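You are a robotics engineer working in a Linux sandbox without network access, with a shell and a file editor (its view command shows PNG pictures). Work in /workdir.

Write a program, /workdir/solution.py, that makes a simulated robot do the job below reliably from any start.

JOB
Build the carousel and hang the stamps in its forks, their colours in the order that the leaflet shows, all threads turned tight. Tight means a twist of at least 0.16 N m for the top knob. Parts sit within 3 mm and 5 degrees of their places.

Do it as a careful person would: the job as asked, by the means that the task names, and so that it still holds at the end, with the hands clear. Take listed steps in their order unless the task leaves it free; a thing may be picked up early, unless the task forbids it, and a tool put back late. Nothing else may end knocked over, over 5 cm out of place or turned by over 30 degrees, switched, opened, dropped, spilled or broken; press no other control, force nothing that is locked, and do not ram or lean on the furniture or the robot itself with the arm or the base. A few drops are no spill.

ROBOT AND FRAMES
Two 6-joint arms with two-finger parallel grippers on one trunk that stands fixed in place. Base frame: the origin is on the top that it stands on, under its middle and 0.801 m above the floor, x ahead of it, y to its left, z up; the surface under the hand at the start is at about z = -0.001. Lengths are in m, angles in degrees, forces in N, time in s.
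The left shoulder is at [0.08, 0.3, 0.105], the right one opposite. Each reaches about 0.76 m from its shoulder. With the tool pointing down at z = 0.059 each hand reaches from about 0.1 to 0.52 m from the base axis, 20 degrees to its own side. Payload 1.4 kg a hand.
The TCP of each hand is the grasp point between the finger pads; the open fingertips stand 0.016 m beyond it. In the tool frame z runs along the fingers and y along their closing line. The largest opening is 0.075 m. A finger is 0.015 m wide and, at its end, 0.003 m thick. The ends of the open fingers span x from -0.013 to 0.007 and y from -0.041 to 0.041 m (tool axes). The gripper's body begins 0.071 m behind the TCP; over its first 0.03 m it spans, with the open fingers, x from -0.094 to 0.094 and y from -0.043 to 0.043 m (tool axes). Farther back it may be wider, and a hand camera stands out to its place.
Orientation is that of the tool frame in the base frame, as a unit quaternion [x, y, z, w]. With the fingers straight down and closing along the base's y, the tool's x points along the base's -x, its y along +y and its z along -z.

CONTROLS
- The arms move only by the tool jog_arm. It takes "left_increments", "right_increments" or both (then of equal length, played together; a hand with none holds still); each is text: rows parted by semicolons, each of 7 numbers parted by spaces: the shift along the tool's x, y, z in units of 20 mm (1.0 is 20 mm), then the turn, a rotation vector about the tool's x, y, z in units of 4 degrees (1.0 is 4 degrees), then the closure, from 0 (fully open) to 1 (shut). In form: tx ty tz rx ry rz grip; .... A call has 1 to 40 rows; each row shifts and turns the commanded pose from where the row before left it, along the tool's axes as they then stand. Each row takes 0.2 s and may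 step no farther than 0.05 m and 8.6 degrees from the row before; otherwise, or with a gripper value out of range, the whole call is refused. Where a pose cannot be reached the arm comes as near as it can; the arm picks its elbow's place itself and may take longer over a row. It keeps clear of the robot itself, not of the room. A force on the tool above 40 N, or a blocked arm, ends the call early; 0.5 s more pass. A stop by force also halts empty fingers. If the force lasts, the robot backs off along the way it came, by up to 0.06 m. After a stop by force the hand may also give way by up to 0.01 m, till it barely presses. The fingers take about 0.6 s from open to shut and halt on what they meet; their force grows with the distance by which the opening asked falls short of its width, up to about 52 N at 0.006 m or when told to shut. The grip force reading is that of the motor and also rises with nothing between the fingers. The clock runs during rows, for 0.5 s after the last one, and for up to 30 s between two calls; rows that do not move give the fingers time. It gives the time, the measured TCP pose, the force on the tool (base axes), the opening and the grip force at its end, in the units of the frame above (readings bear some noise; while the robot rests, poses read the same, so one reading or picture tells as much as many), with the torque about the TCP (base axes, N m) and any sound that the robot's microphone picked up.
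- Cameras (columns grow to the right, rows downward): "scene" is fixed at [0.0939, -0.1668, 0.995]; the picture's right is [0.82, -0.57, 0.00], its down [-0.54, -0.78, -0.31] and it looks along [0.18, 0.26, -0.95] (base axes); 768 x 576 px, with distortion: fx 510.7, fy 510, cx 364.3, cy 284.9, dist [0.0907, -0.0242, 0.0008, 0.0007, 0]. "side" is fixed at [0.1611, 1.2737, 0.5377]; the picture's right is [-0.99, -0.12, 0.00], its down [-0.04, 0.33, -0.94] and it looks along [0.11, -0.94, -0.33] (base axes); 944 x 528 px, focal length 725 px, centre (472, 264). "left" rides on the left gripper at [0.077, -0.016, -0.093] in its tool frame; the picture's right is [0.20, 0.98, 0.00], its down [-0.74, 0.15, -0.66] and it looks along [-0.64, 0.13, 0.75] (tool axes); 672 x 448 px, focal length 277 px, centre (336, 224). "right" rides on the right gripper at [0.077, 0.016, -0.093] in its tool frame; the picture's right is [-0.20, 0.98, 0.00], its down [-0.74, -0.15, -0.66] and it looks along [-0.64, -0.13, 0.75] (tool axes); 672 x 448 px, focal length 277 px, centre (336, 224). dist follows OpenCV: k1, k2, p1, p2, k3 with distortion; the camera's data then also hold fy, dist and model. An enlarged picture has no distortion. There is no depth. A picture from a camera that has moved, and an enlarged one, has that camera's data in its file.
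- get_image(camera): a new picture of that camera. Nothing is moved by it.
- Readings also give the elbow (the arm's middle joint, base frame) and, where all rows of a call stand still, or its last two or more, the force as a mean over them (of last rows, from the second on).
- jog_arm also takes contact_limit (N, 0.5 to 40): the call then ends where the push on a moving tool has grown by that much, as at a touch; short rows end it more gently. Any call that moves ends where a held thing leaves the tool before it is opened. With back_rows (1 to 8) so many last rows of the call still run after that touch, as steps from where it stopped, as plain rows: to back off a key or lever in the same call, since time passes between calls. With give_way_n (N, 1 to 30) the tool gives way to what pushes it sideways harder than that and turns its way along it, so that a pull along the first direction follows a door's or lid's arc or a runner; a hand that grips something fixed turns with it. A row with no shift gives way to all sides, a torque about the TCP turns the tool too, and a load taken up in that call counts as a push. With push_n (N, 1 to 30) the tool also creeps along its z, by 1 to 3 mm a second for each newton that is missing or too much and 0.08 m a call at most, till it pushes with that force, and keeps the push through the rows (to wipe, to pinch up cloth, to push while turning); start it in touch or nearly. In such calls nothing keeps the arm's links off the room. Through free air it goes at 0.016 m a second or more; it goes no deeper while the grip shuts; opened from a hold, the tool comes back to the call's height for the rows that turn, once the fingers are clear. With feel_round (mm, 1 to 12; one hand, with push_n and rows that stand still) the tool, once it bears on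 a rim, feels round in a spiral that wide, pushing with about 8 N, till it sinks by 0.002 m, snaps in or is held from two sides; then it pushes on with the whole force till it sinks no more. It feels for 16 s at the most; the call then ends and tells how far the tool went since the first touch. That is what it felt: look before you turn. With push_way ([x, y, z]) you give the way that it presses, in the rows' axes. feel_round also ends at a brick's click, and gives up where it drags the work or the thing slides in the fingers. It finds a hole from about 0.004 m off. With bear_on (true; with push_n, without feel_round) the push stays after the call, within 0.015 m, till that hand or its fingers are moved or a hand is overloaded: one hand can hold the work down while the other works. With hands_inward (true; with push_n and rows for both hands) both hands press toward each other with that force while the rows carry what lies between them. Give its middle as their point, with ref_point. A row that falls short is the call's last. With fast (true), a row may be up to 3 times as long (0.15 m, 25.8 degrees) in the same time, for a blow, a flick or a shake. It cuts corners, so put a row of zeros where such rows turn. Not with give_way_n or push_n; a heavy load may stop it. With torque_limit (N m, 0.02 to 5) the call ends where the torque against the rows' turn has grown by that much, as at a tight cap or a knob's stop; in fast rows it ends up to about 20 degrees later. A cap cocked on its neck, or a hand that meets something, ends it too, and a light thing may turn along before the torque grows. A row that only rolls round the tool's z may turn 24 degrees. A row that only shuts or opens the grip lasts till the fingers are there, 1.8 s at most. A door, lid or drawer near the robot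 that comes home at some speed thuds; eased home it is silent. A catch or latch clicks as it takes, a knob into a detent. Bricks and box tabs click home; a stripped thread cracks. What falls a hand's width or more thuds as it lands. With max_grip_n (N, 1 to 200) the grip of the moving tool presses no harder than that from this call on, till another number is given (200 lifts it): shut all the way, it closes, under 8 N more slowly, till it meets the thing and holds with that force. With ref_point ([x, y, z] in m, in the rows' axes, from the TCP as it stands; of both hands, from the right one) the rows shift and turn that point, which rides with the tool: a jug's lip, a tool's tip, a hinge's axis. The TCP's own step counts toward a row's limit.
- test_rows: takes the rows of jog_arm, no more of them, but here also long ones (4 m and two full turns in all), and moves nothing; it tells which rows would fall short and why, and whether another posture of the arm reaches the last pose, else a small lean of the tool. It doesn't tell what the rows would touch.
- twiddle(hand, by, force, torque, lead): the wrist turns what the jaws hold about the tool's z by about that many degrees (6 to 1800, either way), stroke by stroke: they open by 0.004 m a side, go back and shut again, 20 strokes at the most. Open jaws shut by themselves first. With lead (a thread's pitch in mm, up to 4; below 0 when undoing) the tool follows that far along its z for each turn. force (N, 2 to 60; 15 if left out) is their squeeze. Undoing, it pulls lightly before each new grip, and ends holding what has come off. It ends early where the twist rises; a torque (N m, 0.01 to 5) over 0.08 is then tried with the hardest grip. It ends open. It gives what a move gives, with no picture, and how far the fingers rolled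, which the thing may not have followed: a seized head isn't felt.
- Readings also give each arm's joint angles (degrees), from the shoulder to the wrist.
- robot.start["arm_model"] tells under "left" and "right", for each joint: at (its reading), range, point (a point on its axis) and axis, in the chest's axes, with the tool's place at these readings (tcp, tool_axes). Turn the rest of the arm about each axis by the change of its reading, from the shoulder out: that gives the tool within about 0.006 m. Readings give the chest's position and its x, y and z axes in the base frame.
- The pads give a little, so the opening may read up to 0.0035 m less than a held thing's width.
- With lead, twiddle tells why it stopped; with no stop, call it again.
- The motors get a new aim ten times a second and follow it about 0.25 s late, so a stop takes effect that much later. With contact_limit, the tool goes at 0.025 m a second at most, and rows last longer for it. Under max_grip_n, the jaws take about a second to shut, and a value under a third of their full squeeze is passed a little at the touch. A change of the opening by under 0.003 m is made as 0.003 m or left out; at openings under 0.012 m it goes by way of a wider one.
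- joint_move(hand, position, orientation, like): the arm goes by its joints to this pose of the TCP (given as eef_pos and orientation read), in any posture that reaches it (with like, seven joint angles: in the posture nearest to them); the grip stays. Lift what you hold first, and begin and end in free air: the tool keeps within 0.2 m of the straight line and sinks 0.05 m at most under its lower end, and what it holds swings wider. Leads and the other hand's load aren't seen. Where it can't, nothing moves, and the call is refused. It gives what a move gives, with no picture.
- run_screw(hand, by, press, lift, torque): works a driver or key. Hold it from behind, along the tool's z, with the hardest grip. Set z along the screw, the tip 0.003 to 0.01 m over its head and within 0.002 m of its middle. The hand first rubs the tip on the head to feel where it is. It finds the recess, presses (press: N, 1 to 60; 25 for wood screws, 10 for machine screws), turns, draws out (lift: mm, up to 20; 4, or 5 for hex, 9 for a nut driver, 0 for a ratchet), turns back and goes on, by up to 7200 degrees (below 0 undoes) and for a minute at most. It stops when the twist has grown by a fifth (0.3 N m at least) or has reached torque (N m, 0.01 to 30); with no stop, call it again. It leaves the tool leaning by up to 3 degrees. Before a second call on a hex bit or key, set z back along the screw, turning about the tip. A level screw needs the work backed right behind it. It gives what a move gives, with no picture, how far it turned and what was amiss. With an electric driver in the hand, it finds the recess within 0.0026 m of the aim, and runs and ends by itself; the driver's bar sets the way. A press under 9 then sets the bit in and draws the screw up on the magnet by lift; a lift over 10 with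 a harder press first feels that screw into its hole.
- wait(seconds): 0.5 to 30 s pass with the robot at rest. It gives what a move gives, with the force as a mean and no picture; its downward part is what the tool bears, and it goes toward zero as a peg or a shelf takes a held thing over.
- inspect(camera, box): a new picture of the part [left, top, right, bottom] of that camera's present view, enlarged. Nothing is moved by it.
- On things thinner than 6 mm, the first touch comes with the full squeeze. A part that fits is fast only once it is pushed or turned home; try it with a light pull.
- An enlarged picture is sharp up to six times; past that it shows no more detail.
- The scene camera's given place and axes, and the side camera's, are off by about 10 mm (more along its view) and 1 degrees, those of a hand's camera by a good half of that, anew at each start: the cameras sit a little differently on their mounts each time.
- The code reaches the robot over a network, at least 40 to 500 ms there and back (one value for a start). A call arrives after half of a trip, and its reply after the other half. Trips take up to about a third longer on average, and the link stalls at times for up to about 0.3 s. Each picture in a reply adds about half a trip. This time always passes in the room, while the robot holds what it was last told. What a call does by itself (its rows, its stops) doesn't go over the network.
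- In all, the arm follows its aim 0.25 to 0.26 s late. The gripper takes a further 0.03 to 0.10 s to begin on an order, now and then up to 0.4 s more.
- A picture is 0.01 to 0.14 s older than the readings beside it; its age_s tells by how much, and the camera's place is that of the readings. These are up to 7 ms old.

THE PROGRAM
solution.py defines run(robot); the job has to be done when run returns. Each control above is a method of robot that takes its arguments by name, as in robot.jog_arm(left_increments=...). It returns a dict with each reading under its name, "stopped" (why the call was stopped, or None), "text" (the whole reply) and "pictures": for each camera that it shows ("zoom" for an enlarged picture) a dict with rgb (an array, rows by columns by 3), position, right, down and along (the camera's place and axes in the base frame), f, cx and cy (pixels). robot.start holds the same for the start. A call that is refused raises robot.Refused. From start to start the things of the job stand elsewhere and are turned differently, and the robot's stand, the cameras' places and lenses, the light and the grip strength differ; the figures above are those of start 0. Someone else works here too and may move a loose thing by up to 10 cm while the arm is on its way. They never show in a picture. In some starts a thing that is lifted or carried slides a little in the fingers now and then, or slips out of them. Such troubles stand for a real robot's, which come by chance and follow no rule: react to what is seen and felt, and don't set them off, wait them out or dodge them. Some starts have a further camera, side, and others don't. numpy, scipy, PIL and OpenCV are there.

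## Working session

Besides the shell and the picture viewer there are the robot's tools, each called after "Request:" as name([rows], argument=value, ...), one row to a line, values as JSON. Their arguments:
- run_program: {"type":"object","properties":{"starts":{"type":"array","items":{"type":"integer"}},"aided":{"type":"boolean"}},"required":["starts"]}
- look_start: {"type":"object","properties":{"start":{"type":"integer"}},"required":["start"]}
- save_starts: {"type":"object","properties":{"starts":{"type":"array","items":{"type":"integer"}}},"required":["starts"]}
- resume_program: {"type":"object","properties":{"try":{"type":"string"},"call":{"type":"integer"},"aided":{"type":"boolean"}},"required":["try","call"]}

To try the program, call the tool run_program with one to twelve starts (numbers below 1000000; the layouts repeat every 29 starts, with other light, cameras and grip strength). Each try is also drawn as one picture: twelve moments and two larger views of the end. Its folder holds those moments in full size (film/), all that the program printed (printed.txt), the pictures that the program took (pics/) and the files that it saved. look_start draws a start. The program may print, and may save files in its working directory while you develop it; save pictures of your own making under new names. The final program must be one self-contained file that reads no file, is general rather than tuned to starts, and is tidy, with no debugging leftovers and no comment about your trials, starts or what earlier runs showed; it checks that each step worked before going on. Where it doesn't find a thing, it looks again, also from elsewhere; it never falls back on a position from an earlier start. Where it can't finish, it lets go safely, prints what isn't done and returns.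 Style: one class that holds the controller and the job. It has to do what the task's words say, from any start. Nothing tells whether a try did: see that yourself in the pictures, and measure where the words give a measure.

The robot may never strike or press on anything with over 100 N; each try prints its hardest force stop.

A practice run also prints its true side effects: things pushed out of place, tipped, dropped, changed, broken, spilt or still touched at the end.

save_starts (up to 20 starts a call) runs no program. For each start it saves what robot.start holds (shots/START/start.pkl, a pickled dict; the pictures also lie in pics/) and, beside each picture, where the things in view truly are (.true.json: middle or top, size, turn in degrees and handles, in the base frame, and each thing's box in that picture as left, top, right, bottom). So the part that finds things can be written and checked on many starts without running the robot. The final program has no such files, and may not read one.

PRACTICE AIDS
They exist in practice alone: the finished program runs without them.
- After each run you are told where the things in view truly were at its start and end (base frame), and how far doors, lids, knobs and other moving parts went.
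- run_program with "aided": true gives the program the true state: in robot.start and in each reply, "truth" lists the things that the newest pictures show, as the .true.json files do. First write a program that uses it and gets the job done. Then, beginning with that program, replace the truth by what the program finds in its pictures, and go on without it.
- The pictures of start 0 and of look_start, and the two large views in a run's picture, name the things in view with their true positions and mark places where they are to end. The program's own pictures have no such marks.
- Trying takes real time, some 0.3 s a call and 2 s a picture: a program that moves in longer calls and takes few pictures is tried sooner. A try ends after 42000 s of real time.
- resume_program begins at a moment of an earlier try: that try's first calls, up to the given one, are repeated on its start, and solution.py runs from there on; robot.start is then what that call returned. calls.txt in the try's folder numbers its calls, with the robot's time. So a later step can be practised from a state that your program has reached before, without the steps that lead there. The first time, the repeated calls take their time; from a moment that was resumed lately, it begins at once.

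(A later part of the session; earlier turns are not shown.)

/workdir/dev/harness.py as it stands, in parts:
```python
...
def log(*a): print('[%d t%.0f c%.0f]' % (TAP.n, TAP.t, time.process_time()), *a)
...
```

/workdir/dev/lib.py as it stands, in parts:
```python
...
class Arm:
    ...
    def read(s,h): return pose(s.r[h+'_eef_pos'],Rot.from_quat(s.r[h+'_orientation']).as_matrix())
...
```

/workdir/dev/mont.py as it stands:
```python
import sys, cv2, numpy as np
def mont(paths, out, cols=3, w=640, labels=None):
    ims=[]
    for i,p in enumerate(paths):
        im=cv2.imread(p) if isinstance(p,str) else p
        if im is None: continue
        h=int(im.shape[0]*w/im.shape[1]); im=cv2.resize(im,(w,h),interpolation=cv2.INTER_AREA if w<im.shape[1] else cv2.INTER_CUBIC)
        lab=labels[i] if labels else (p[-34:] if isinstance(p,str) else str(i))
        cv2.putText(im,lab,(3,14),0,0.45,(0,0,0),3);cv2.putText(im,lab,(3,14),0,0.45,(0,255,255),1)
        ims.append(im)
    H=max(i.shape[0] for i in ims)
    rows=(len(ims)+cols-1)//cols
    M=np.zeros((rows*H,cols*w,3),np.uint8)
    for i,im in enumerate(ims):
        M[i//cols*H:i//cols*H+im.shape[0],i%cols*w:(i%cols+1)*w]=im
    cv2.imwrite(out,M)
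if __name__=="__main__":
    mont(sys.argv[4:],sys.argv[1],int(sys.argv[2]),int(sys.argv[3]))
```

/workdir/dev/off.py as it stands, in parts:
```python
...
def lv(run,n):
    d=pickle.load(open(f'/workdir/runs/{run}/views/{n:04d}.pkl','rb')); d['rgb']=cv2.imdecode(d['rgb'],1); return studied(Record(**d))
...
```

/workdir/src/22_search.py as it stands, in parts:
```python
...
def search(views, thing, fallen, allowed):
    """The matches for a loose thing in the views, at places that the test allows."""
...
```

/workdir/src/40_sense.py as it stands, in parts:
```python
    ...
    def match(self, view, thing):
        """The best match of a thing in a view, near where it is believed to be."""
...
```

Request:
run_program(starts=[4,5,6,7,11])

```text
start 4: the program ran to its end; ended at 1464 s after 961 calls; force stops 0; side effects: none; picture: runs/018_start4/film.png
truly, at the start (base frame, m): carousel foot middle [0.303, -0.081, 0.098], turned -110.0 degrees; spacer tube middle [0.153, -0.284, 0.036], turned 95.0 degrees; large wheel middle [0.283, -0.27, 0.011], turned -106.0 degrees; office stamp middle [0.406, 0.099, 0.036], turned 46.0 degrees; office stamp middle [0.422, 0.172, 0.036], turned -105.0 degrees; office stamp middle [0.374, 0.259, 0.036], turned -105.0 degrees; office stamp middle [0.308, 0.276, 0.036], turned -105.0 degrees; office stamp middle [0.293, 0.158, 0.036], turned 5.0 degrees; office stamp middle [0.32, 0.05, 0.036], turned -105.0 degrees; spacer tube middle [0.156, -0.417, 0.036], turned 92.0 degrees; small wheel middle [0.269, -0.429, 0.011], turned -106.0 degrees; office stamp middle [0.44, 0.242, 0.036], turned -105.0 degrees; office stamp middle [0.346, 0.14, 0.036], turned -2.0 degrees; office stamp middle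 [0.254, 0.067, 0.036], turned -105.0 degrees; office stamp middle [0.356, 0.19, 0.036], turned -105.0 degrees; top knob middle [0.147, -0.127, 0.011], turned -110.0 degrees
truly, at the end (base frame, m): carousel foot middle [0.3, -0.067, 0.098], turned 92.0 degrees; spacer tube middle [0.3, -0.067, 0.05], turned -53.0 degrees; large wheel middle [0.3, -0.066, 0.093], turned 52.0 degrees; office stamp middle [0.257, -0.123, 0.073], turned 142.0 degrees; office stamp middle [0.326, -0.133, 0.073], turned 22.0 degrees; office stamp middle [0.371, -0.076, 0.073], turned 81.0 degrees; office stamp middle [0.346, -0.01, 0.073], turned 141.0 degrees; office stamp middle [0.274, 0.0, 0.073], turned -158.0 degrees; office stamp middle [0.229, -0.057, 0.073], turned -102.0 degrees; spacer tube middle [0.3, -0.066, 0.136], turned 65.0 degrees; small wheel middle [0.3, -0.066, 0.179], turned -123.0 degrees; office stamp middle [0.204, -0.351, 0.014], turned -87.0 degrees; office stamp middle [0.346, 0.139, 0.036], turned -2.0 degrees; office stamp middle [0.254, 0.067, 0.036], turned -105.0 degrees; office stamp middle [0.356, 0.19, 0.036], turned -105.0 degrees; top knob middle [0.3, -0.067, 0.205], turned 130.0 degrees

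start 5: the program ran to its end; ended at 527 s after 427 calls; force stops 0; side effects: none; picture: runs/018_start5/film.png
truly, at the start (base frame, m): carousel foot middle [0.273, 0.163, 0.101], turned -161.0 degrees; spacer tube middle [0.1, -0.177, 0.032], turned -93.0 degrees; large wheel middle [0.265, -0.027, 0.015], turned -90.0 degrees; office stamp middle [0.238, 0.398, 0.04], turned 165.0 degrees; office stamp middle [0.301, 0.444, 0.04], turned -90.0 degrees; office stamp middle [0.233, 0.516, 0.04], turned -90.0 degrees; office stamp middle [0.185, 0.513, 0.04], turned 22.0 degrees; office stamp middle [0.165, 0.372, 0.04], turned -90.0 degrees; office stamp middle [0.233, 0.3, 0.04], turned -90.0 degrees; spacer tube middle [0.201, -0.182, 0.04], turned -99.0 degrees; small wheel middle [0.294, -0.185, 0.015], turned -90.0 degrees; office stamp middle [0.301, 0.516, 0.04], turned -90.0 degrees; office stamp middle [0.165, 0.444, 0.04], turned -90.0 degrees; office stamp middle [0.165, 0.3, 0.04], turned -90.0 degrees; office stamp middle [0.233, 0.444, 0.04], turned -90.0 degrees; top knob middle [0.05, -0.156, 0.011], turned 72.0 degrees
truly, at the end (base frame, m): carousel foot middle [0.273, 0.163, 0.101], turned -161.0 degrees; spacer tube middle [0.1, -0.177, 0.032], turned -93.0 degrees; large wheel middle [0.265, -0.027, 0.015], turned -90.0 degrees; office stamp middle [0.238, 0.398, 0.04], turned 165.0 degrees; office stamp middle [0.301, 0.444, 0.04], turned -90.0 degrees; office stamp middle [0.233, 0.516, 0.04], turned -90.0 degrees; office stamp middle [0.185, 0.513, 0.04], turned 22.0 degrees; office stamp middle [0.165, 0.372, 0.04], turned -90.0 degrees; office stamp middle [0.233, 0.3, 0.04], turned -90.0 degrees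; spacer tube middle [0.201, -0.182, 0.04], turned -99.0 degrees; small wheel middle [0.294, -0.185, 0.015], turned -90.0 degrees; office stamp middle [0.301, 0.516, 0.04], turned -90.0 degrees; office stamp middle [0.165, 0.444, 0.04], turned -90.0 degrees; office stamp middle [0.165, 0.3, 0.04], turned -90.0 degrees; office stamp middle [0.233, 0.444, 0.04], turned -90.0 degrees; top knob middle [0.05, -0.156, 0.011], turned 72.0 degrees

start 6: the program ran to its end; ended at 1884 s after 1439 calls; force stops 0; side effects: none; picture: runs/018_start6/film.png
truly, at the start (base frame, m): carousel foot middle [0.304, 0.118, 0.095], turned -85.0 degrees; spacer tube middle [0.16, -0.096, 0.033], turned -29.0 degrees; large wheel middle [0.289, -0.057, 0.008], turned -90.0 degrees; office stamp middle [0.275, 0.343, 0.033], turned -60.0 degrees; office stamp middle [0.334, 0.454, 0.033], turned 134.0 degrees; office stamp middle [0.242, 0.49, 0.033], turned 41.0 degrees; office stamp middle [0.195, 0.49, 0.033], turned -90.0 degrees; office stamp middle [0.339, 0.348, 0.033], turned 19.0 degrees; office stamp middle [0.261, 0.273, 0.033], turned -90.0 degrees; spacer tube middle [0.219, -0.192, 0.033], turned 53.0 degrees; small wheel middle [0.318, -0.214, 0.008], turned -90.0 degrees; office stamp middle [0.265, 0.402, 0.033], turned -164.0 degrees; office stamp middle [0.203, 0.439, 0.033], turned -154.0 degrees; office stamp middle [0.363, 0.188, 0.003], turned -142.0 degrees; office stamp middle [0.214, 0.359, 0.033], turned 111.0 degrees; postage label printer print button middle [0.535, -0.234, 0.088], slid to -0.0 (shut 0.0, open 0.002)
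truly, at the end (base frame, m): carousel foot middle [0.312, 0.124, 0.095], turned -130.0 degrees; spacer tube middle [0.312, 0.124, 0.133], turned -35.0 degrees; large wheel middle [0.313, 0.124, 0.09], turned 71.0 degrees; office stamp middle [0.289, 0.057, 0.07], turned -20.0 degrees; office stamp middle [0.359, 0.071, 0.07], turned -139.0 degrees; office stamp middle [0.382, 0.137, 0.07], turned 101.0 degrees; office stamp middle [0.336, 0.191, 0.07], turned 161.0 degrees; office stamp middle [0.266, 0.177, 0.07], turned -139.0 degrees; office stamp middle [0.243, 0.109, 0.07], turned -78.0 degrees; spacer tube middle [0.312, 0.124, 0.047], turned 67.0 degrees; small wheel middle [0.313, 0.124, 0.176], turned -8.0 degrees; office stamp middle [0.273, 0.13, 0.156], turned 81.0 degrees; office stamp middle [0.307, 0.081, 0.156], turned 171.0 degrees; office stamp middle [0.354, 0.118, 0.156], turned 81.0 degrees; office stamp middle [0.318, 0.164, 0.156], turned -8.0 degrees; top knob middle [0.312, 0.124, 0.202], turned -126.0 degrees
truly, parts that move: postage label printer print button slides from 0 (shut) to 2 (open) mm: -0 at the start, -0 to -0 on the way, -0 at the end; calculator clear key slides from 0 (shut) to 2 (open) mm: -0 at the start, -0 to -0 on the way, -0 at the end; punch waste drawer slides from 0 (shut) to 120 (open) mm: 0 at the start, 0 to 0 on the way, 0 at the end; calculator one key slides from 0 (shut) to 2 (open) mm: -0 at the start, -0 to -0 on the way, -0 at the end

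start 7: the program ran to its end; ended at 771 s after 497 calls; force stops 0; side effects: stand large is still touched; picture: runs/018_start7/film.png
truly, at the start (base frame, m): carousel foot middle [0.278, 0.178, 0.097], turned -7.0 degrees; spacer tube middle [0.113, 0.065, 0.028], turned 104.0 degrees; large wheel middle [0.31, -0.031, 0.011], turned -8.0 degrees; office stamp middle [0.305, 0.362, 0.036], turned 98.0 degrees; office stamp middle [0.324, 0.434, 0.036], turned -96.0 degrees; office stamp middle [0.281, 0.517, 0.036], turned -94.0 degrees; office stamp middle [0.233, 0.531, 0.036], turned -94.0 degrees; office stamp middle [0.221, 0.387, 0.036], turned 110.0 degrees; office stamp middle [0.168, 0.558, 0.028], turned 62.0 degrees; spacer tube middle [0.158, -0.199, 0.036], turned -95.0 degrees; small wheel middle [0.286, -0.208, 0.011], turned -97.0 degrees; office stamp middle [0.349, 0.512, 0.036], turned -94.0 degrees; office stamp middle [0.208, 0.449, 0.036], turned -94.0 degrees; office stamp middle [0.406, 0.295, 0.005], turned -89.0 degrees; office stamp middle [0.276, 0.445, 0.036], turned -94.0 degrees; top knob middle [0.13, 0.189, 0.011], turned 174.0 degrees
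truly, at the end (base frame, m): carousel foot middle [0.276, 0.184, 0.097], turned -10.0 degrees; spacer tube middle [0.276, 0.184, 0.05], turned 82.0 degrees; large wheel middle [0.118, 0.49, 0.19], turned 139.0 degrees; office stamp middle [0.305, 0.362, 0.036], turned 98.0 degrees; office stamp middle [0.324, 0.434, 0.036], turned -96.0 degrees; office stamp middle [0.281, 0.517, 0.036], turned -94.0 degrees; office stamp middle [0.233, 0.531, 0.036], turned -94.0 degrees; office stamp middle [0.221, 0.387, 0.036], turned 110.0 degrees; office stamp middle [0.168, 0.558, 0.028], turned 62.0 degrees; spacer tube middle [0.158, -0.199, 0.036], turned -95.0 degrees; small wheel middle [0.286, -0.208, 0.011], turned -97.0 degrees; office stamp middle [0.349, 0.512, 0.036], turned -94.0 degrees; office stamp middle [0.208, 0.449, 0.036], turned -94.0 degrees; office stamp middle [0.406, 0.295, 0.005], turned -89.0 degrees; office stamp middle [0.276, 0.445, 0.036], turned -94.0 degrees; top knob middle [0.13, 0.189, 0.011], turned 174.0 degrees

start 11: the program ran to its end; ended at 1017 s after 838 calls; force stops 0; side effects: none; picture: runs/018_start11/film.png
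truly, at the start (base frame, m): carousel foot middle [0.268, 0.127, 0.098], turned 68.0 degrees; spacer tube middle [0.144, -0.203, 0.029], turned -125.0 degrees; large wheel middle [0.286, -0.066, 0.012], turned -90.0 degrees; office stamp middle [0.255, 0.336, 0.037], turned -90.0 degrees; office stamp middle [0.33, 0.43, 0.037], turned -33.0 degrees; office stamp middle [0.237, 0.476, 0.037], turned 67.0 degrees; office stamp middle [0.312, 0.355, 0.037], turned -167.0 degrees; office stamp middle [0.198, 0.358, 0.037], turned 175.0 degrees; office stamp middle [0.255, 0.264, 0.037], turned -90.0 degrees; spacer tube middle [0.227, -0.205, 0.037], turned -113.0 degrees; small wheel middle [0.316, -0.223, 0.012], turned -90.0 degrees; office stamp middle [0.323, 0.48, 0.037], turned -90.0 degrees; office stamp middle [0.211, 0.426, 0.037], turned -171.0 degrees; office stamp middle [0.187, 0.263, 0.037], turned -90.0 degrees; office stamp middle [0.247, 0.385, 0.037], turned 2.0 degrees; top knob middle [0.127, 0.216, 0.011], turned -139.0 degrees
truly, at the end (base frame, m): carousel foot middle [0.269, 0.127, 0.098], turned 68.0 degrees; spacer tube middle [0.269, 0.127, 0.051], turned -35.0 degrees; large wheel middle [0.269, 0.127, 0.094], turned 100.0 degrees; office stamp middle [0.214, 0.082, 0.074], turned -50.0 degrees; office stamp middle [0.283, 0.057, 0.074], turned 10.0 degrees; office stamp middle [0.337, 0.103, 0.074], turned -110.0 degrees; office stamp middle [0.324, 0.173, 0.074], turned -51.0 degrees; office stamp middle [0.256, 0.199, 0.074], turned 10.0 degrees; office stamp middle [0.201, 0.153, 0.074], turned -110.0 degrees; spacer tube middle [0.269, 0.128, 0.137], turned -50.0 degrees; small wheel middle [0.269, 0.128, 0.18], turned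 -3.0 degrees; office stamp middle [0.323, 0.48, 0.037], turned -90.0 degrees; office stamp middle [0.211, 0.426, 0.037], turned -171.0 degrees; office stamp middle [0.187, 0.263, 0.037], turned -90.0 degrees; office stamp middle [0.247, 0.385, 0.037], turned 2.0 degrees; top knob middle [0.127, 0.216, 0.011], turned -139.0 degrees
```

```bash
cd /workdir; cat > dev/S <<'EOF'
#!/bin/bash
# short summary of runs with a prefix
cd /workdir; for d in $(ls -d runs/$1*); do echo "== $d"; python3 - $d <<'PY'
import sys,re
out=[];n=0
for l in open(sys.argv[1]+'/log.txt'):
    l=l.strip(); m=re.match(r'\[(\d+) t(\d+) c(\d+)\] *(.*)',l)
    if not m: out.append(f'\n  <{n}> '+l[:150]+'\n  '); continue
    n=m[1];s=m[4]
    if s.startswith('PICK'):
        w=s.split(); h='l' if ' left ' in s else 'r'; c=re.search(r'cost (\S+)',s)[1]
        out.append(('~'+w[-1] if w[-1]!='0' else '')+f'{w[1][:3]}:{h}{float(c):.0f}')
    elif s.startswith('PUT'): out.append(f'PUT@{n}')
    elif s.startswith('SOUND'): out.append(f'{s[12:50]}@{n}')
    elif s.startswith('STOPPED'): out.append(f'stop@{n}'+('' if 'as much as was asked' in s else '('+s[8:90]+')'))
    elif s.startswith('find') and 'False' in s: out.append(f'unfound({s[5:-12]})')
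    elif s.startswith('shows') and 'True' not in s: out.append(f'({s})')
    elif s.startswith('END'): out.append(f'END n{n} t{m[2]} c{m[3]} {s[4:]}')
print('  '+re.sub(r'\n\s+\n','\n',' '.join(out))[:int(2600)])
PY
done
EOF
chmod +x dev/S; dev/S 018
```

```text
== runs/018_start11
  unfound(large wheel) tub:l5 
  <131> Looking again: the tube is not where it was.
   unfound(large wheel) tub:l5 lar:r4 
  <241> Looking again: the large wheel is not in its place.
  <274> Looking again: the large wheel is not in its place.
   ora:l2 yel:l4 yel:l4 gre:l7 ~90yel:r10 bla:l4 red:l8 PUT@481 red:l5 ~60ora:r8 blu:l5 tub:l1 sma:r1 
  <615> Looking again: the small wheel lies askew in the fingers.
  <639> Looking again: the small wheel is not seen at the rod.
  <688> Looking again: the knob cannot be brought to its place.
  <709> Looking again: the knob cannot be brought to its place.
  <727> Looking again: the knob cannot be brought to its place.
  <745> Looking again: the knob cannot be brought to its place.
  <763> Looking again: the knob cannot be brought to its place.
  <781> Looking again: the knob cannot be brought to its place.
  <799> Looking again: the knob cannot be brought to its place.
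  <817> Looking again: the knob cannot be brought to its place.
  <835> Looking again: the knob cannot be brought to its place.
  <835> Not done: a knob is not fitted; a small stamp is not fitted; a small stamp is not fitted; a small stamp is not fitted; a small stamp is not fitted; th
   END n838 t1017 c136 523 MB
== runs/018_start4
  tub:l5 lar:r4 red:l2 bla:l2 ora:l6 ~-30red:r14 ~-90ora:l9 yel:l2 blu:r4 blu:r4 blu:r4 blu:r4 gre:l6 tub:r8 sma:r0 kno:l1 whi:l2 ~90whi:r10 
  <788> Looking again: the right arm cannot reach.
   (shows red stamp None [0.0]) (shows orange stamp False [0.37]) (shows yellow stamp False [0.19]) (shows green stamp False [0.18]) (shows blue stamp False [0.12]) (shows black stamp None [0.0]) (shows red stamp False [0.33]) (shows orange stamp False [0.19]) (shows yellow stamp False [0.17]) (shows green stamp False [0.11]) (shows blue stamp None [0.0]) (shows black stamp None [0.0]) (shows red stamp False [0.2]) (shows orange stamp False [0.18]) (shows yellow stamp False [0.12]) (shows green stamp None [0.0]) (shows blue stamp None [0.0]) (shows black stamp False [0.34]) (shows red stamp False [0.2]) (shows orange stamp False [0.27]) (shows yellow stamp None [0.0]) (shows green stamp None [0.0]) (shows blue stamp False [0.36]) (shows black stamp False [0.17]) (shows red stamp False [0.27]) (shows orange stamp None [0.0]) (shows yellow stamp None [0.0]) (shows green stamp False [0.35]) (shows blue stamp False [0.17]) (shows black stamp False [0.18]) (shows red stamp None [0.0]) (shows orange stamp None [0.0]) (shows yellow stamp False [0.32]) (shows green stamp False [0.16]) (shows blue stamp False [0.17]) (shows black stamp False [0.1]) (shows red stamp None [0.0]) (shows orange stamp False [0.37]) (shows yellow stamp False [0.19]) (shows green stamp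 False [0.18]) (shows blue stamp False [0.12]) (shows black stamp None [0.0]) unfound(orange stamp) unfound(yellow stamp) unfound(green stamp) whi:r7 
  <815> Looking again: the white stamp is not where it was.
   (shows red stamp False [0.78]) (shows orange stamp False [0.78]) (shows yellow stamp False [0.74]) (shows green stamp False [0.71]) (shows black stamp False [0.62]) (shows red stamp False [0.83]) (shows orange stamp False [0.71]) (shows yellow stamp False [0.71]) (shows green stamp False [0.66]) (shows black stamp False [0.75]) (shows red stamp False [0.71]) (shows orange stamp False [0.71]) (shows yellow stamp False [0.64]) (shows green stamp False [0.65]) (shows black stamp False [0.75]) 
  <835> Looking again: the blue stamp cannot be brought to its place.
  <854> Looking again: the blue stamp cannot be brought to its place.
   whi:r8 PUT@884 whi:r4 
  <905> Looking again: the white stamp is not where it was.
  <924> Looking again: the blue stamp cannot be brought to its place.
  <941> Looking again: the blue stamp cannot be brought to its place.
  <958> Looking again: the blue stamp cannot be brought to i
== runs/018_start5
  kno:r8 
  <118> Looking again: the hand met something on its way to the knob.
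   kno:r8 
  <161> Looking again: the hand met something on its way to the knob.
   kno:r8 
  <205> Looking again: the hand met something on its way to the knob.
   kno:r8 
  <248> Looking again: the hand met something on its way to the knob.
   kno:r8 
  <291> Looking again: the hand met something on its way to the knob.
   kno:r8 
  <334> Looking again: the hand met something on its way to the knob.
   kno:r8 
  <378> Looking again: the hand met something on its way to the knob.
   kno:r8 
  <421> Looking again: the hand met something on its way to the knob.
  <421> Not done: a tube is not fitted; a large wheel is not fitted; a large stamp is not fitted; a large stamp is not fitted; a large stamp is not fitted; a 
   END n427 t527 c79 497 MB
== runs/018_start6
  tea:l5 PUT@125 tea:r5 PUT@156 tub:l3 lar:l4 ora:l2 red:l2 bla:l5 yel:l7 ~-90ora:l9 gre:l4 blu:l9 PUT@406 ~-90gre:l9 blu:l2 tub:l0 
  <494> Looking again: the tube is not in its place.
   sma:r1 kno:r1 tea:r2 pur:l3 ~90pur:l16 whi:l3 ~30pur:r7 pur:r2 pur:r2 pin:l5 (shows red stamp False [0.16]) (shows orange stamp False [0.24]) (shows yellow stamp False [0.17]) (shows green stamp False [0.16]) (shows blue stamp False [0.2]) (shows black stamp False [0.17]) (shows red stamp False [0.27]) (shows orange stamp False [0.17]) (shows yellow stamp False [0.14]) (shows green stamp False [0.2]) (shows blue stamp False [0.12]) (shows black stamp False [0.18]) (shows red stamp False [0.18]) (shows orange stamp False [0.17]) (shows yellow stamp False [0.2]) (shows green stamp False [0.15]) (shows blue stamp False [0.19]) (shows black stamp False [0.28]) (shows red stamp False [0.14]) (shows orange stamp False [0.21]) (shows yellow stamp False [0.17]) (shows green stamp False [0.21]) (shows blue stamp False [0.24]) (shows black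 stamp False [0.17]) (shows red stamp False [0.21]) (shows orange stamp False [0.18]) (shows yellow stamp False [0.18]) (shows green stamp False [0.24]) (shows blue stamp False [0.18]) (shows black stamp False [0.14]) (shows red stamp False [0.16]) (shows orange stamp False [0.15]) (shows yellow stamp False [0.28]) (shows green stamp False [0.17]) (shows blue stamp False [0.15]) (shows black stamp False [0.2]) (shows red stamp False [0.16]) (shows orange stamp False [0.24]) (shows yellow stamp False [0.17]) (shows green stamp False [0.16]) (shows blue stamp False [0.2]) (shows black stamp False [0.17]) unfound(red stamp) unfound(orange stamp) unfound(green stamp) bla:r5 
  <984> Looking again: the black stamp is not where it was.
   (shows red stamp False [0.2]) (shows orange stamp False [0.26]) (shows green stamp False [0.15]) (shows red stamp False [0.36]) (shows orange stamp False [0.17]) (shows green stamp False [0.19]) (shows red stamp False [0.18]) (shows orange stamp False [0.16]) (shows green stamp False [0.16]) (shows red stamp False [0.18]) (shows orange stamp False [0.21]) (shows green stamp False [0.16]) (shows red stamp False [0.21]) (shows orange stamp False [0.17]) (shows green stamp False [0.32]) (shows red stamp False [0.26]) (shows orange stamp False [0.16]) (shows green stamp False [0.19]) (shows red stamp False [0.2]) (shows orange stamp False [0.26]) (shows green stamp False [0.15]) unfound(red stamp) unfound(orange stamp) unfound(green stamp) bla:r4 
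  <1008> Looking again: the black stamp is not where it was.
   (shows red 
== runs/018_start7
  tub:r4 lar:l4 stop@167 stop@168 stop@169 stop@170 stop@171 stop@172 
  <172> Looking again: the large wheel sticks on the rod.
  <213> Looking again: the large wheel is not seen at the rod.
  <273> Looking again: the large wheel did not go over the rod.
  <313> Looking again: the large wheel is not seen at the rod.
  <375> Looking again: the large wheel is not seen at the rod.
  <411> Looking again: the large wheel is not seen at the rod.
  <446> Looking again: the large wheel is not seen at the rod.
  <491> Looking again: the large wheel did not go over the rod.
  <491> Not done: a large wheel is not fitted; a large stamp is not fitted; a large stamp is not fitted; a large stamp is not fitted; a large stamp is not fit
   END n497 t770 c96 498 MB
```

```bash
cd /workdir && rm -rf runs/01[0-7]_*/pics; du -sh runs/018_start4/*/; dev/L 018_start7 | grep -v -E 'find .*True' | sed -n 1,45p | cut -c1-170; sed -n '/^16[5-9] /p;/^17[0-2] /p' runs/018_start7/replies.txt | sed 's/left_joint.*//; s/left_orientation[^|]*|//' | cut -c1-420
```

```text
3.6M	runs/018_start4/film/
15M	runs/018_start4/ov/
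174M	runs/018_start4/pics/
39M	runs/018_start4/views/
runs/018_start7
[113 t172 c29] PICK tube right cost 4.3 pick 90/57 place 66/57 [114. 63. 62.] [280. 178. 59.] 0
[116 t187 c29] see tube [0.79] [-0.7 0.1 -3.9 -0.1 1.2 0.]
[118 t190 c29] see tube [0.74] [0.1 0.3 -0.4 0. 0.1 0.]
[123 t197 c30] see tube [0.83] [-0.6 0.1 -0.3 1.6 -0.7 0.]
[128 t207 c30] rod [-1.7 -3.5 225.3] lean 2.4 [0.9, 0.73, 0.56, 0.71]
[134 t213 c30] rod [0.4 0.1 210.1] lean 0.2 [0.9, 0.71, 0.64, 0.69]
[137 t217 c31] rod [0.5 -0. 200.2] lean 0.4 [0.91, 0.8, 0.68, 0.72]
[142 t228 c31] rod [1.2 2.1 23.1] lean 1.2 [0.82, 0.98, 0.0, 0.7]
[143 t231 c32] PICK large wheel left cost 3.9 pick -60/42 place -50/42 [310. -28. 25.] [280. 178. 121.] 0
[146 t242 c32] see large wheel [0.78] [1.2 -2.9 2.4 -0.4 -0. -0.1]
[148 t245 c32] see large wheel [0.76] [-0.5 -0.3 -0.3 0. 0. -0.2]
[152 t251 c32] see large wheel [0.74] [-0.2 -0.2 0.2 -0.1 -0.1 0.1]
[158 t263 c33] rod [-3. 0.2 222.1] lean 0.5 [0.75, 0.7, 0.62, 0.72]
[163 t268 c33] rod [-0.6 0.2 210.9] lean 0.2 [0.72, 0.81, 0.71, 0.79]
[166 t272 c34] rod [0.4 0.6 197.8] lean 0.5 [0.75, 0.88, 0.69, 0.74]
[167 t276 c34] STOPPED stopped in row 10 (left hand): the force on the tool changed by as much as was asked; the commanded pose now l
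[168 t279 c34] STOPPED stopped in row 12 (left hand): the force on the tool changed by as much as was asked; the commanded pose now l
[169 t283 c34] STOPPED stopped in row 14 (left hand): the force on the tool changed by as much as was asked; the commanded pose now l
[170 t286 c34] STOPPED stopped in row 14 (left hand): the force on the tool changed by as much as was asked; the commanded pose now l
[171 t290 c34] STOPPED stopped in row 13 (left hand): the force on the tool changed by as much as was asked; the commanded pose now l
[172 t294 c34] STOPPED stopped in row 13 (left hand): the force on the tool changed by as much as was asked; the commanded pose now l
Looking again: the large wheel sticks on the rod.
[207 t347 c41] rod [-3.3 3.9 222.] lean 6.9 [0.39, 0.56, 0.45, 0.69]
[213 t353 c42] rod unseen [0.41, 0.6, 0.41, 0.77]
Looking again: the large wheel is not seen at the rod.
[247 t406 c49] rod [-1. 2.4 219.4] lean 7.3 [0.45, 0.7, 0.65, 0.7]
[252 t411 c50] rod [-9.4 -1.2 213.5] lean 0.5 [0.46, 0.58, 0.42, 0.74]
[257 t416 c50] rod [-1.3 -1.8 212.] lean 0.4 [0.42, 0.6, 0.3, 0.75]
[260 t419 c51] rod [-6.1 -2. 212.1] lean 0.1 [0.47, 0.59, 0.35, 0.8]
[263 t421 c51] rod [-2.4 0.4 211.1] lean 0.3 [0.46, 0.61, 0.34, 0.77]
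[266 t424 c52] rod [-1.5 0.3 210.9] lean 0.2 [0.46, 0.6, 0.37, 0.76]
[270 t428 c52] rod [-0.1 -0.6 210.7] lean 0.5 [0.48, 0.61, 0.33, 0.79]
[273 t431 c53] rod [5.5 -1.3 207.8] lean 4.2 [0.33, 0.81, 0.42, 0.82]
Looking again: the large wheel did not go over the rod.
[308 t486 c60] rod [-11.9 -5.1 218.3] lean 4.2 [0.45, 0.66, 0.38, 0.63]
[313 t492 c61] rod unseen [0.41, 0.72, 0.38, 0.68]
Looking again: the large wheel is not seen at the rod.
[347 t544 c69] rod [-2.2 2.1 217.1] lean 1.9 [0.43, 0.76, 0.44, 0.69]
[353 t551 c69] rod [-1.4 1.6 210.1] lean 0.2 [0.44, 0.71, 0.34, 0.78]
[357 t554 c70] rod [3.7 -2.5 211.9] lean 0.3 [0.46, 0.76, 0.34, 0.72]
[362 t559 c70] rod [-3.6 1.2 212.6] lean 0.2 [0.48, 0.72, 0.33, 0.74]
[367 t564 c71] rod [3.6 -2.1 211.7] lean 0.3 [0.48, 0.73, 0.36, 0.76]
[372 t569 c71] rod [0.6 0.6 212.3] lean 0.3 [0.47, 0.74, 0.36, 0.75]
[375 t572 c72] rod unseen [0.41, 0.72, 0.29, 0.76]
167 jog_arm {'left_increments': 15, 'contact_limit': 22} time_s: 276.0 | left_eef_pos: [0.3017, 0.1634, 0.2056] |  left_contact_force: [-4.6, 3.1, 3.1] | left_torque: [-0.09, -0.04, -0.01] | left_width: 0.0218 | left_grasp_force: 59.6 | 
168 jog_arm {'left_increments': 15, 'contact_limit': 22} time_s: 279.2 | left_eef_pos: [0.3125, 0.1549, 0.2055] |  left_contact_force: [-4.1, 2.6, 3.2] | left_torque: [-0.05, 0.05, 0.0] | left_width: 0.0218 | left_grasp_force: 59.2 | 
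169 jog_arm {'left_increments': 17, 'contact_limit': 22} time_s: 282.8 | left_eef_pos: [0.3162, 0.1499, 0.206] |  left_contact_force: [-5.1, 1.0, 3.6] | left_torque: [-0.05, 0.01, 0.05] | left_width: 0.0218 | left_grasp_force: 59.2 | 
170 jog_arm {'left_increments': 17, 'contact_limit': 22} time_s: 286.5 | left_eef_pos: [0.3159, 0.1489, 0.2051] |  left_contact_force: [-4.5, 1.8, 3.2] | left_torque: [-0.09, 0.06, 0.0] | left_width: 0.0218 | left_grasp_force: 59.1 | 
171 jog_arm {'left_increments': 17, 'contact_limit': 22} time_s: 290.0 | left_eef_pos: [0.3178, 0.1504, 0.2053] |  left_contact_force: [-4.0, 1.5, 4.5] | left_torque: [-0.02, 0.13, 0.07] | left_width: 0.0218 | left_grasp_force: 59.2 | 
172 jog_arm {'left_increments': 17, 'contact_limit': 22} time_s: 293.5 | left_eef_pos: [0.3166, 0.1488, 0.2056] |  left_contact_force: [-4.3, 1.0, 4.9] | left_torque: [-0.08, 0.08, 0.02] | left_width: 0.0218 | left_grasp_force: 58.8 | 
```

```bash
cd /workdir && ls runs/018_start7/film; sed -n '/^16[0-4] /p' runs/018_start7/replies.txt | sed 's/left_joint.*//' | cut -c1-320;  d=runs/018_start7; python3 dev/mont.py dev/m1.png 3 600 $d/ov/0165* $d/ov/0166* $d/ov/0206* $d/ov/0207* $d/film/0[56]*
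```

```text
00_0s.png
01_28s.png
02_60s.png
03_103s.png
04_135s.png
05_179s.png
06_228s.png
07_287s.png
08_361s.png
09_507s.png
10_637s.png
11_771s.png
160 jog_arm {'left_increments': 1} time_s: 267.2 | left_eef_pos: [0.2752, 0.1826, 0.2224] | left_orientation: [0.378, 0.86, -0.159, 0.302] | left_contact_force: [3.3, 0.8, 2.3] | left_torque: [0.02, 0.12, -0.04] | left_width: 0.0229 | left_grasp_force: 59.3 | 
161 jog_arm {'left_increments': 1} time_s: 268.3 | left_eef_pos: [0.2766, 0.1837, 0.2223] | left_orientation: [0.376, 0.86, -0.159, 0.306] | left_contact_force: [1.0, -0.9, 1.3] | left_torque: [0.02, 0.06, 0.0] | left_width: 0.0229 | left_grasp_force: 59.3 | 
164 jog_arm {'left_increments': 7, 'contact_limit': 18} time_s: 271.9 | left_eef_pos: [0.2775, 0.1836, 0.2108] | left_orientation: [0.376, 0.861, -0.16, 0.304] | left_contact_force: [0.3, -0.9, 1.2] | left_torque: [0.0, 0.03, 0.03] | left_width: 0.0229 | left_grasp_force: 59.2 | 
```

View /workdir/dev/m1.png

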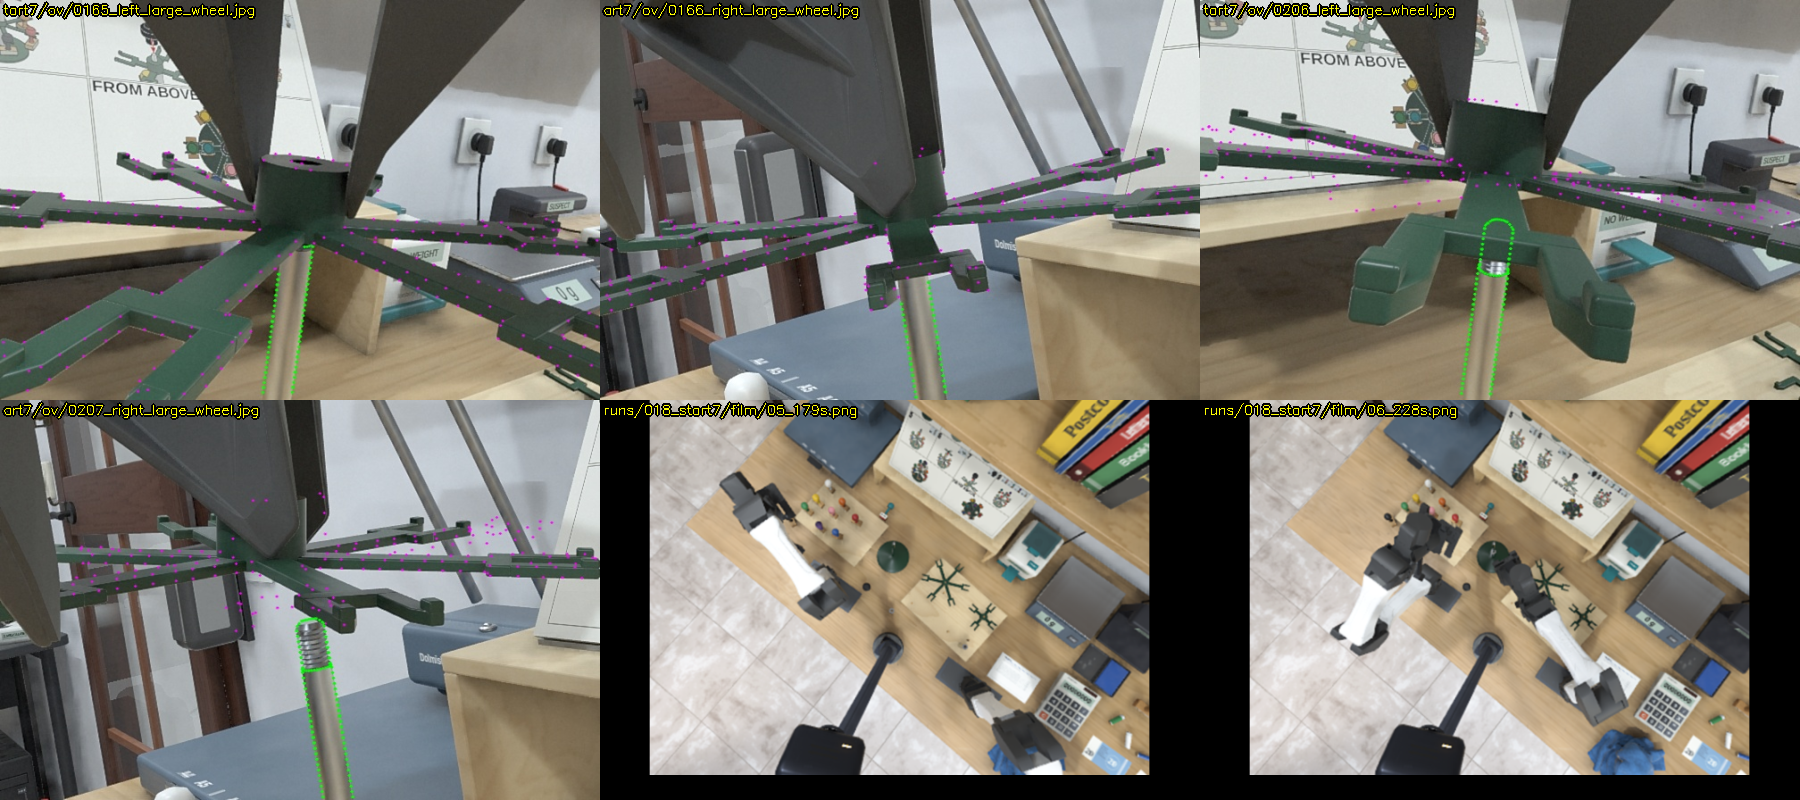

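```bash
cd /workdir && dev/L 018_start11 | awk -F'[][ ]' '($2>=95 && $2<=135)||($2>=165&&$2<=180)||($2>=205&&$2<=310)||($2>=600&&$2<=690)||/Looking/' | grep -v -E 'find .*stamp True|shows.*True' | cut -c1-150 | head -70
```

```text
[110 t136 c23] find large wheel False False
[111 t136 c23] find small wheel True (array([312.92, -219.64, 14.75]), 0)
[112 t136 c24] find tube True (array([224.34, -202.66, 37.16]), 0)
[113 t136 c24] find tube True (array([139.58, -200.72, 34.02]), 0)
[114 t136 c25] find knob True (array([118.29, 218.1 , 11.31]), 0)
[127 t153 c25] find large wheel True (array([280.95, -63.22, 13.51]), 0)
[128 t157 c28] PICK tube left cost 4.9 pick -90/57 place -15/57 [140. -197. 59.] [261. 130. 26.] 0
[131 t170 c29] see tube [0.0] [0. 0. 0. 0. 0. 0.]
Looking again: the tube is not where it was.
[175 t200 c36] find large wheel True (array([281.04, -63.26, 13.2]), 0)
[176 t205 c38] PICK tube left cost 4.9 pick -80/57 place -15/57 [139. -197. 59.] [261. 130. 56.] 0
[179 t217 c38] see tube [0.77] [1.2 -2.4 0.6 -0.2 0.1 -0.3]
[209 t256 c40] rod [0.3 0.3 20.] lean 0.1 [0.69, 0.81, 0.7, 0.88]
[210 t258 c41] PICK large wheel right cost 3.6 pick 40/42 place 59/42 [278. -66. 25.] [260. 129. 122.] 0
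[213 t267 c41] see large wheel [0.88] [1.7 1.9 3.5 0.2 -0. 0.1]
[215 t270 c42] see large wheel [0.86] [0.7 0.3 -0.3 0. -0. -0.1]
[221 t276 c42] see large wheel [0.77] [0. 0.1 -0.5 -0. -0. 0.1]
[227 t287 c42] rod [-4.8 -3.5 223.2] lean 1.3 [0.79, 0.68, 0.61, 0.73]
[233 t292 c43] rod [-0. 0.4 209.6] lean 0.1 [0.8, 0.0, 0.65, 0.69]
[236 t295 c43] rod [-0.3 1. 202.4] lean 0.7 [0.78, 0.0, 0.67, 0.77]
[241 t304 c44] rod [0.5 2. 77.9] lean 0.6 [0.79, 0.73, 0.25, 0.8, 0.73, 0.53]
Looking again: the large wheel is not in its place.
[267 t320 c49] find small wheel True (array([312.91, -219.75, 14.58]), 0)
[268 t320 c50] find tube True (array([224.18, -202.72, 37.61]), 0)
[269 t320 c50] find knob True (array([118.33, 218.15, 11.12]), 0)
[274 t346 c51] rod [-0. 0.2 83.7] lean 0.5 [0.82, 0.82, 0.37, 0.84, 0.88, 0.61]
Looking again: the large wheel is not in its place.
[299 t362 c56] find small wheel True (array([312.93, -219.76, 14.56]), 0)
[300 t362 c57] find tube True (array([224.27, -202.81, 37.16]), 0)
[301 t362 c57] find knob True (array([118.28, 218.07, 11.46]), 0)
[306 t388 c58] rod [-0.1 0. 86.7] lean 0.5 [0.79, 0.82, 0.63, 0.85, 0.84, 0.77]
[307 t391 c59] PICK orange stamp left cost 2.4 pick 50/28 place -62/28 [318. 432. 67.] [217. 189. 44.] 0
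[310 t400 c59] see orange stamp [0.78] [0. 0.8 4.8 0.3 0.1 0.2]
[603 t815 c92] rod [-0.4 0.9 107.8] lean 0.4 [0.77, 0.66, 0.92, 0.61]
[604 t817 c92] PICK small wheel right cost 1.3 pick -30/35 place 64/35 [310. -218. 26.] [261. 130. 175.] 0
[607 t826 c92] see small wheel [0.79] [2.8 1.3 2.3 -0.1 -0.3 -0.]
[609 t829 c92] see small wheel [0.76] [0.6 0.1 -0.3 -0.1 0.1 -0.]
[615 t835 c93] see small wheel [0.24] [0. 0. -0. 0. -0. 0.]
Looking again: the small wheel lies askew in the fingers.
[634 t845 c96] find knob True (array([118.33, 218.17, 11.01]), 0)
[639 t865 c97] rod unseen [0.33, 0.67, 0.85, 0.0, 0.0, 0.0]
Looking again: the small wheel is not seen at the rod.
[659 t880 c100] find knob True (array([118.39, 218.24, 10.57]), 0)
[665 t903 c101] rod [-1.1 -1.1 219.7] lean 0.3 [0.33, 0.55, 0.88, 0.51, 0.61, 0.84]
[671 t908 c102] rod [0.9 -1.1 208.7] lean 0.1 [0.35, 0.71, 0.9, 0.53, 0.54, 0.81]
[675 t911 c102] rod [-1.2 0.6 212.4] lean 0.2 [0.34, 0.67, 0.85, 0.55, 0.58, 0.83]
[680 t915 c103] rod [-0.6 0.3 212.9] lean 0.2 [0.36, 0.72, 0.93, 0.57, 0.61, 0.84]
[683 t918 c103] rod [0.3 -0.8 197.4] lean 0.2 [0.76, 0.85, 0.96, 0.66, 0.63, 0.84]
[688 t924 c104] rod [0.5 0. 177.1] lean 0.5 [0.76, 0.5, 0.79, 0.72, 0.73, 0.86]
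Looking again: the knob cannot be brought to its place.
Looking again: the knob cannot be brought to its place.
Looking again: the knob cannot be brought to its place.
Looking again: the knob cannot be brought to its place.
Looking again: the knob cannot be brought to its place.
Looking again: the knob cannot be brought to its place.
Looking again: the knob cannot be brought to its place.
Looking again: the knob cannot be brought to its place.
Looking again: the knob cannot be brought to its place.
```

```bash
cd /workdir && ls runs/018_start11/ov | awk -F_ '($1>=125&&$1<=132)||($1>=238&&$1<=310)||($1>=606&&$1<=640)' | tr '\n' ' '
```

```text
0131_left_tube.jpg 0240_right_large_wheel.jpg 0241_left_large_wheel.jpg 0244_scene_carousel.jpg 0273_left_large_wheel.jpg 0274_right_large_wheel.jpg 0277_scene_carousel.jpg 0305_left_large_wheel.jpg 0306_right_large_wheel.jpg 0310_left_orange_stamp.jpg 0607_right_small_wheel.jpg 0609_right_small_wheel.jpg 0615_right_small_wheel.jpg 0618_scene_carousel.jpg 0638_right_small_wheel.jpg 0639_left_small_wheel.jpg 
```

```bash
cd /workdir && d=runs/018_start11; cat > /tmp/t.py <<'EOF'
exec(open('/workdir/dev/off.py').read())
for n in (108,109,110):
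    v=lv('018_start11',n); cv2.imwrite(f'/tmp/v{n}.jpg',v.rgb[...,::-1]); print(n,v.aim,v.radius)
EOF
python3 /tmp/t.py; python3 dev/mont.py dev/m1.png 4 480 /tmp/v109.jpg /tmp/v110.jpg $d/ov/0131* $d/ov/0179* $d/ov/0232* $d/ov/0233* $d/ov/0240* $d/ov/0241* $d/ov/0609* $d/ov/0615* $d/ov/0638* $d/ov/0639*; grep -E '^(209|227|233|236|241|244|274) ' $d/match.txt | sed 's/  */ /g'
```

```text
108 [0.18 0.27 0.03] 0.0823018464888709
109 [0.24 0.39 0.04] 0.0823018464888709
110 [ 0.28 -0.06  0.01] 0.1340723933101609
209 left tube 0.69 [ 0.5 -1.3 -0.1 -0.1 -0.4 -0.7]
209 left foot 0.81 [-0.1 -1.5 1.3 -0.1 0.3 -1.4]
209 right tube 0.70 [ 1.6 2.1 0.2 0.5 -0.2 -0.7]
209 right foot 0.88 [ 2.9 4.4 1. -0.2 0.3 -0.5]
227 right large wheel 0.79 [-0. 0.4 0.1 0.1 -0.1 0.2]
227 right foot 0.68 [ 0.5 -0.4 -0. -0. -0. 0. ]
227 left large wheel 0.61 [-4.3 3.4 -3.1 -0.4 0.8 0.7]
227 left foot 0.73 [-0.2 1.1 -4.5 -0. 0.3 0.2]
233 right large wheel 0.80 [ 0.6 -0.3 0.1 -0. -0.2 -0.2]
233 right foot 0.00 [0. 0. 0. 0. 0. 0.]
233 left large wheel 0.65 [-0.3 -1. -4.9 -0.5 0.7 -0.4]
233 left foot 0.69 [-4.9 2. -2.1 -0.2 0. -0.2]
236 right large wheel 0.78 [-0.6 0.3 0.1 0.2 0. 0.2]
236 right foot 0.00 [0. 0. 0. 0. 0. 0.]
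236 left large wheel 0.67 [-0.5 -1.5 -3.9 -0.2 0.9 -0. ]
236 left foot 0.77 [-2. 0.1 -1.7 -0.1 0.3 0.1]
241 right large wheel 0.79 [-1.3 3.2 -2.3 0.6 -0.2 16.5]
241 right foot 0.73 [-0.4 4.5 1.3 0.1 0.2 0.2]
241 right tube 0.25 [ 1.3 7.8 -4.3 0.1 0. 0.1]
241 left large wheel 0.80 [-2. 0.1 -7.6 0.2 0.5 16.2]
241 left foot 0.73 [-1.7 -0. -7.5 -0.1 0.3 0.2]
241 left tube 0.53 [-4.8 1.4 10.5 -0. 0.3 0.4]
244 scene foot 0.74 [ -0.1 -2.2 -13.5 -0. -0.2 -0.1]
244 scene large wheel 0.62 [ -1.4 -2.9 -10. -0.1 0.4 -0.3]
274 left large wheel 0.82 [ 2.3 1.6 -11.2 0.5 0.2 0.2]
274 left foot 0.82 [-0.4 3.7 3. 0. 0.1 0.9]
274 left tube 0.37 [ 4.7 0.3 -7.3 0.4 -0.2 -0.4]
274 right large wheel 0.84 [ 3.4 1.6 -7.4 0.4 -0.5 0. ]
274 right foot 0.88 [ 2.6 0.2 -2.9 -0.2 0.2 -1.2]
274 right tube 0.61 [ 2.9 1. 0. -0. -0.1 0.5]
```

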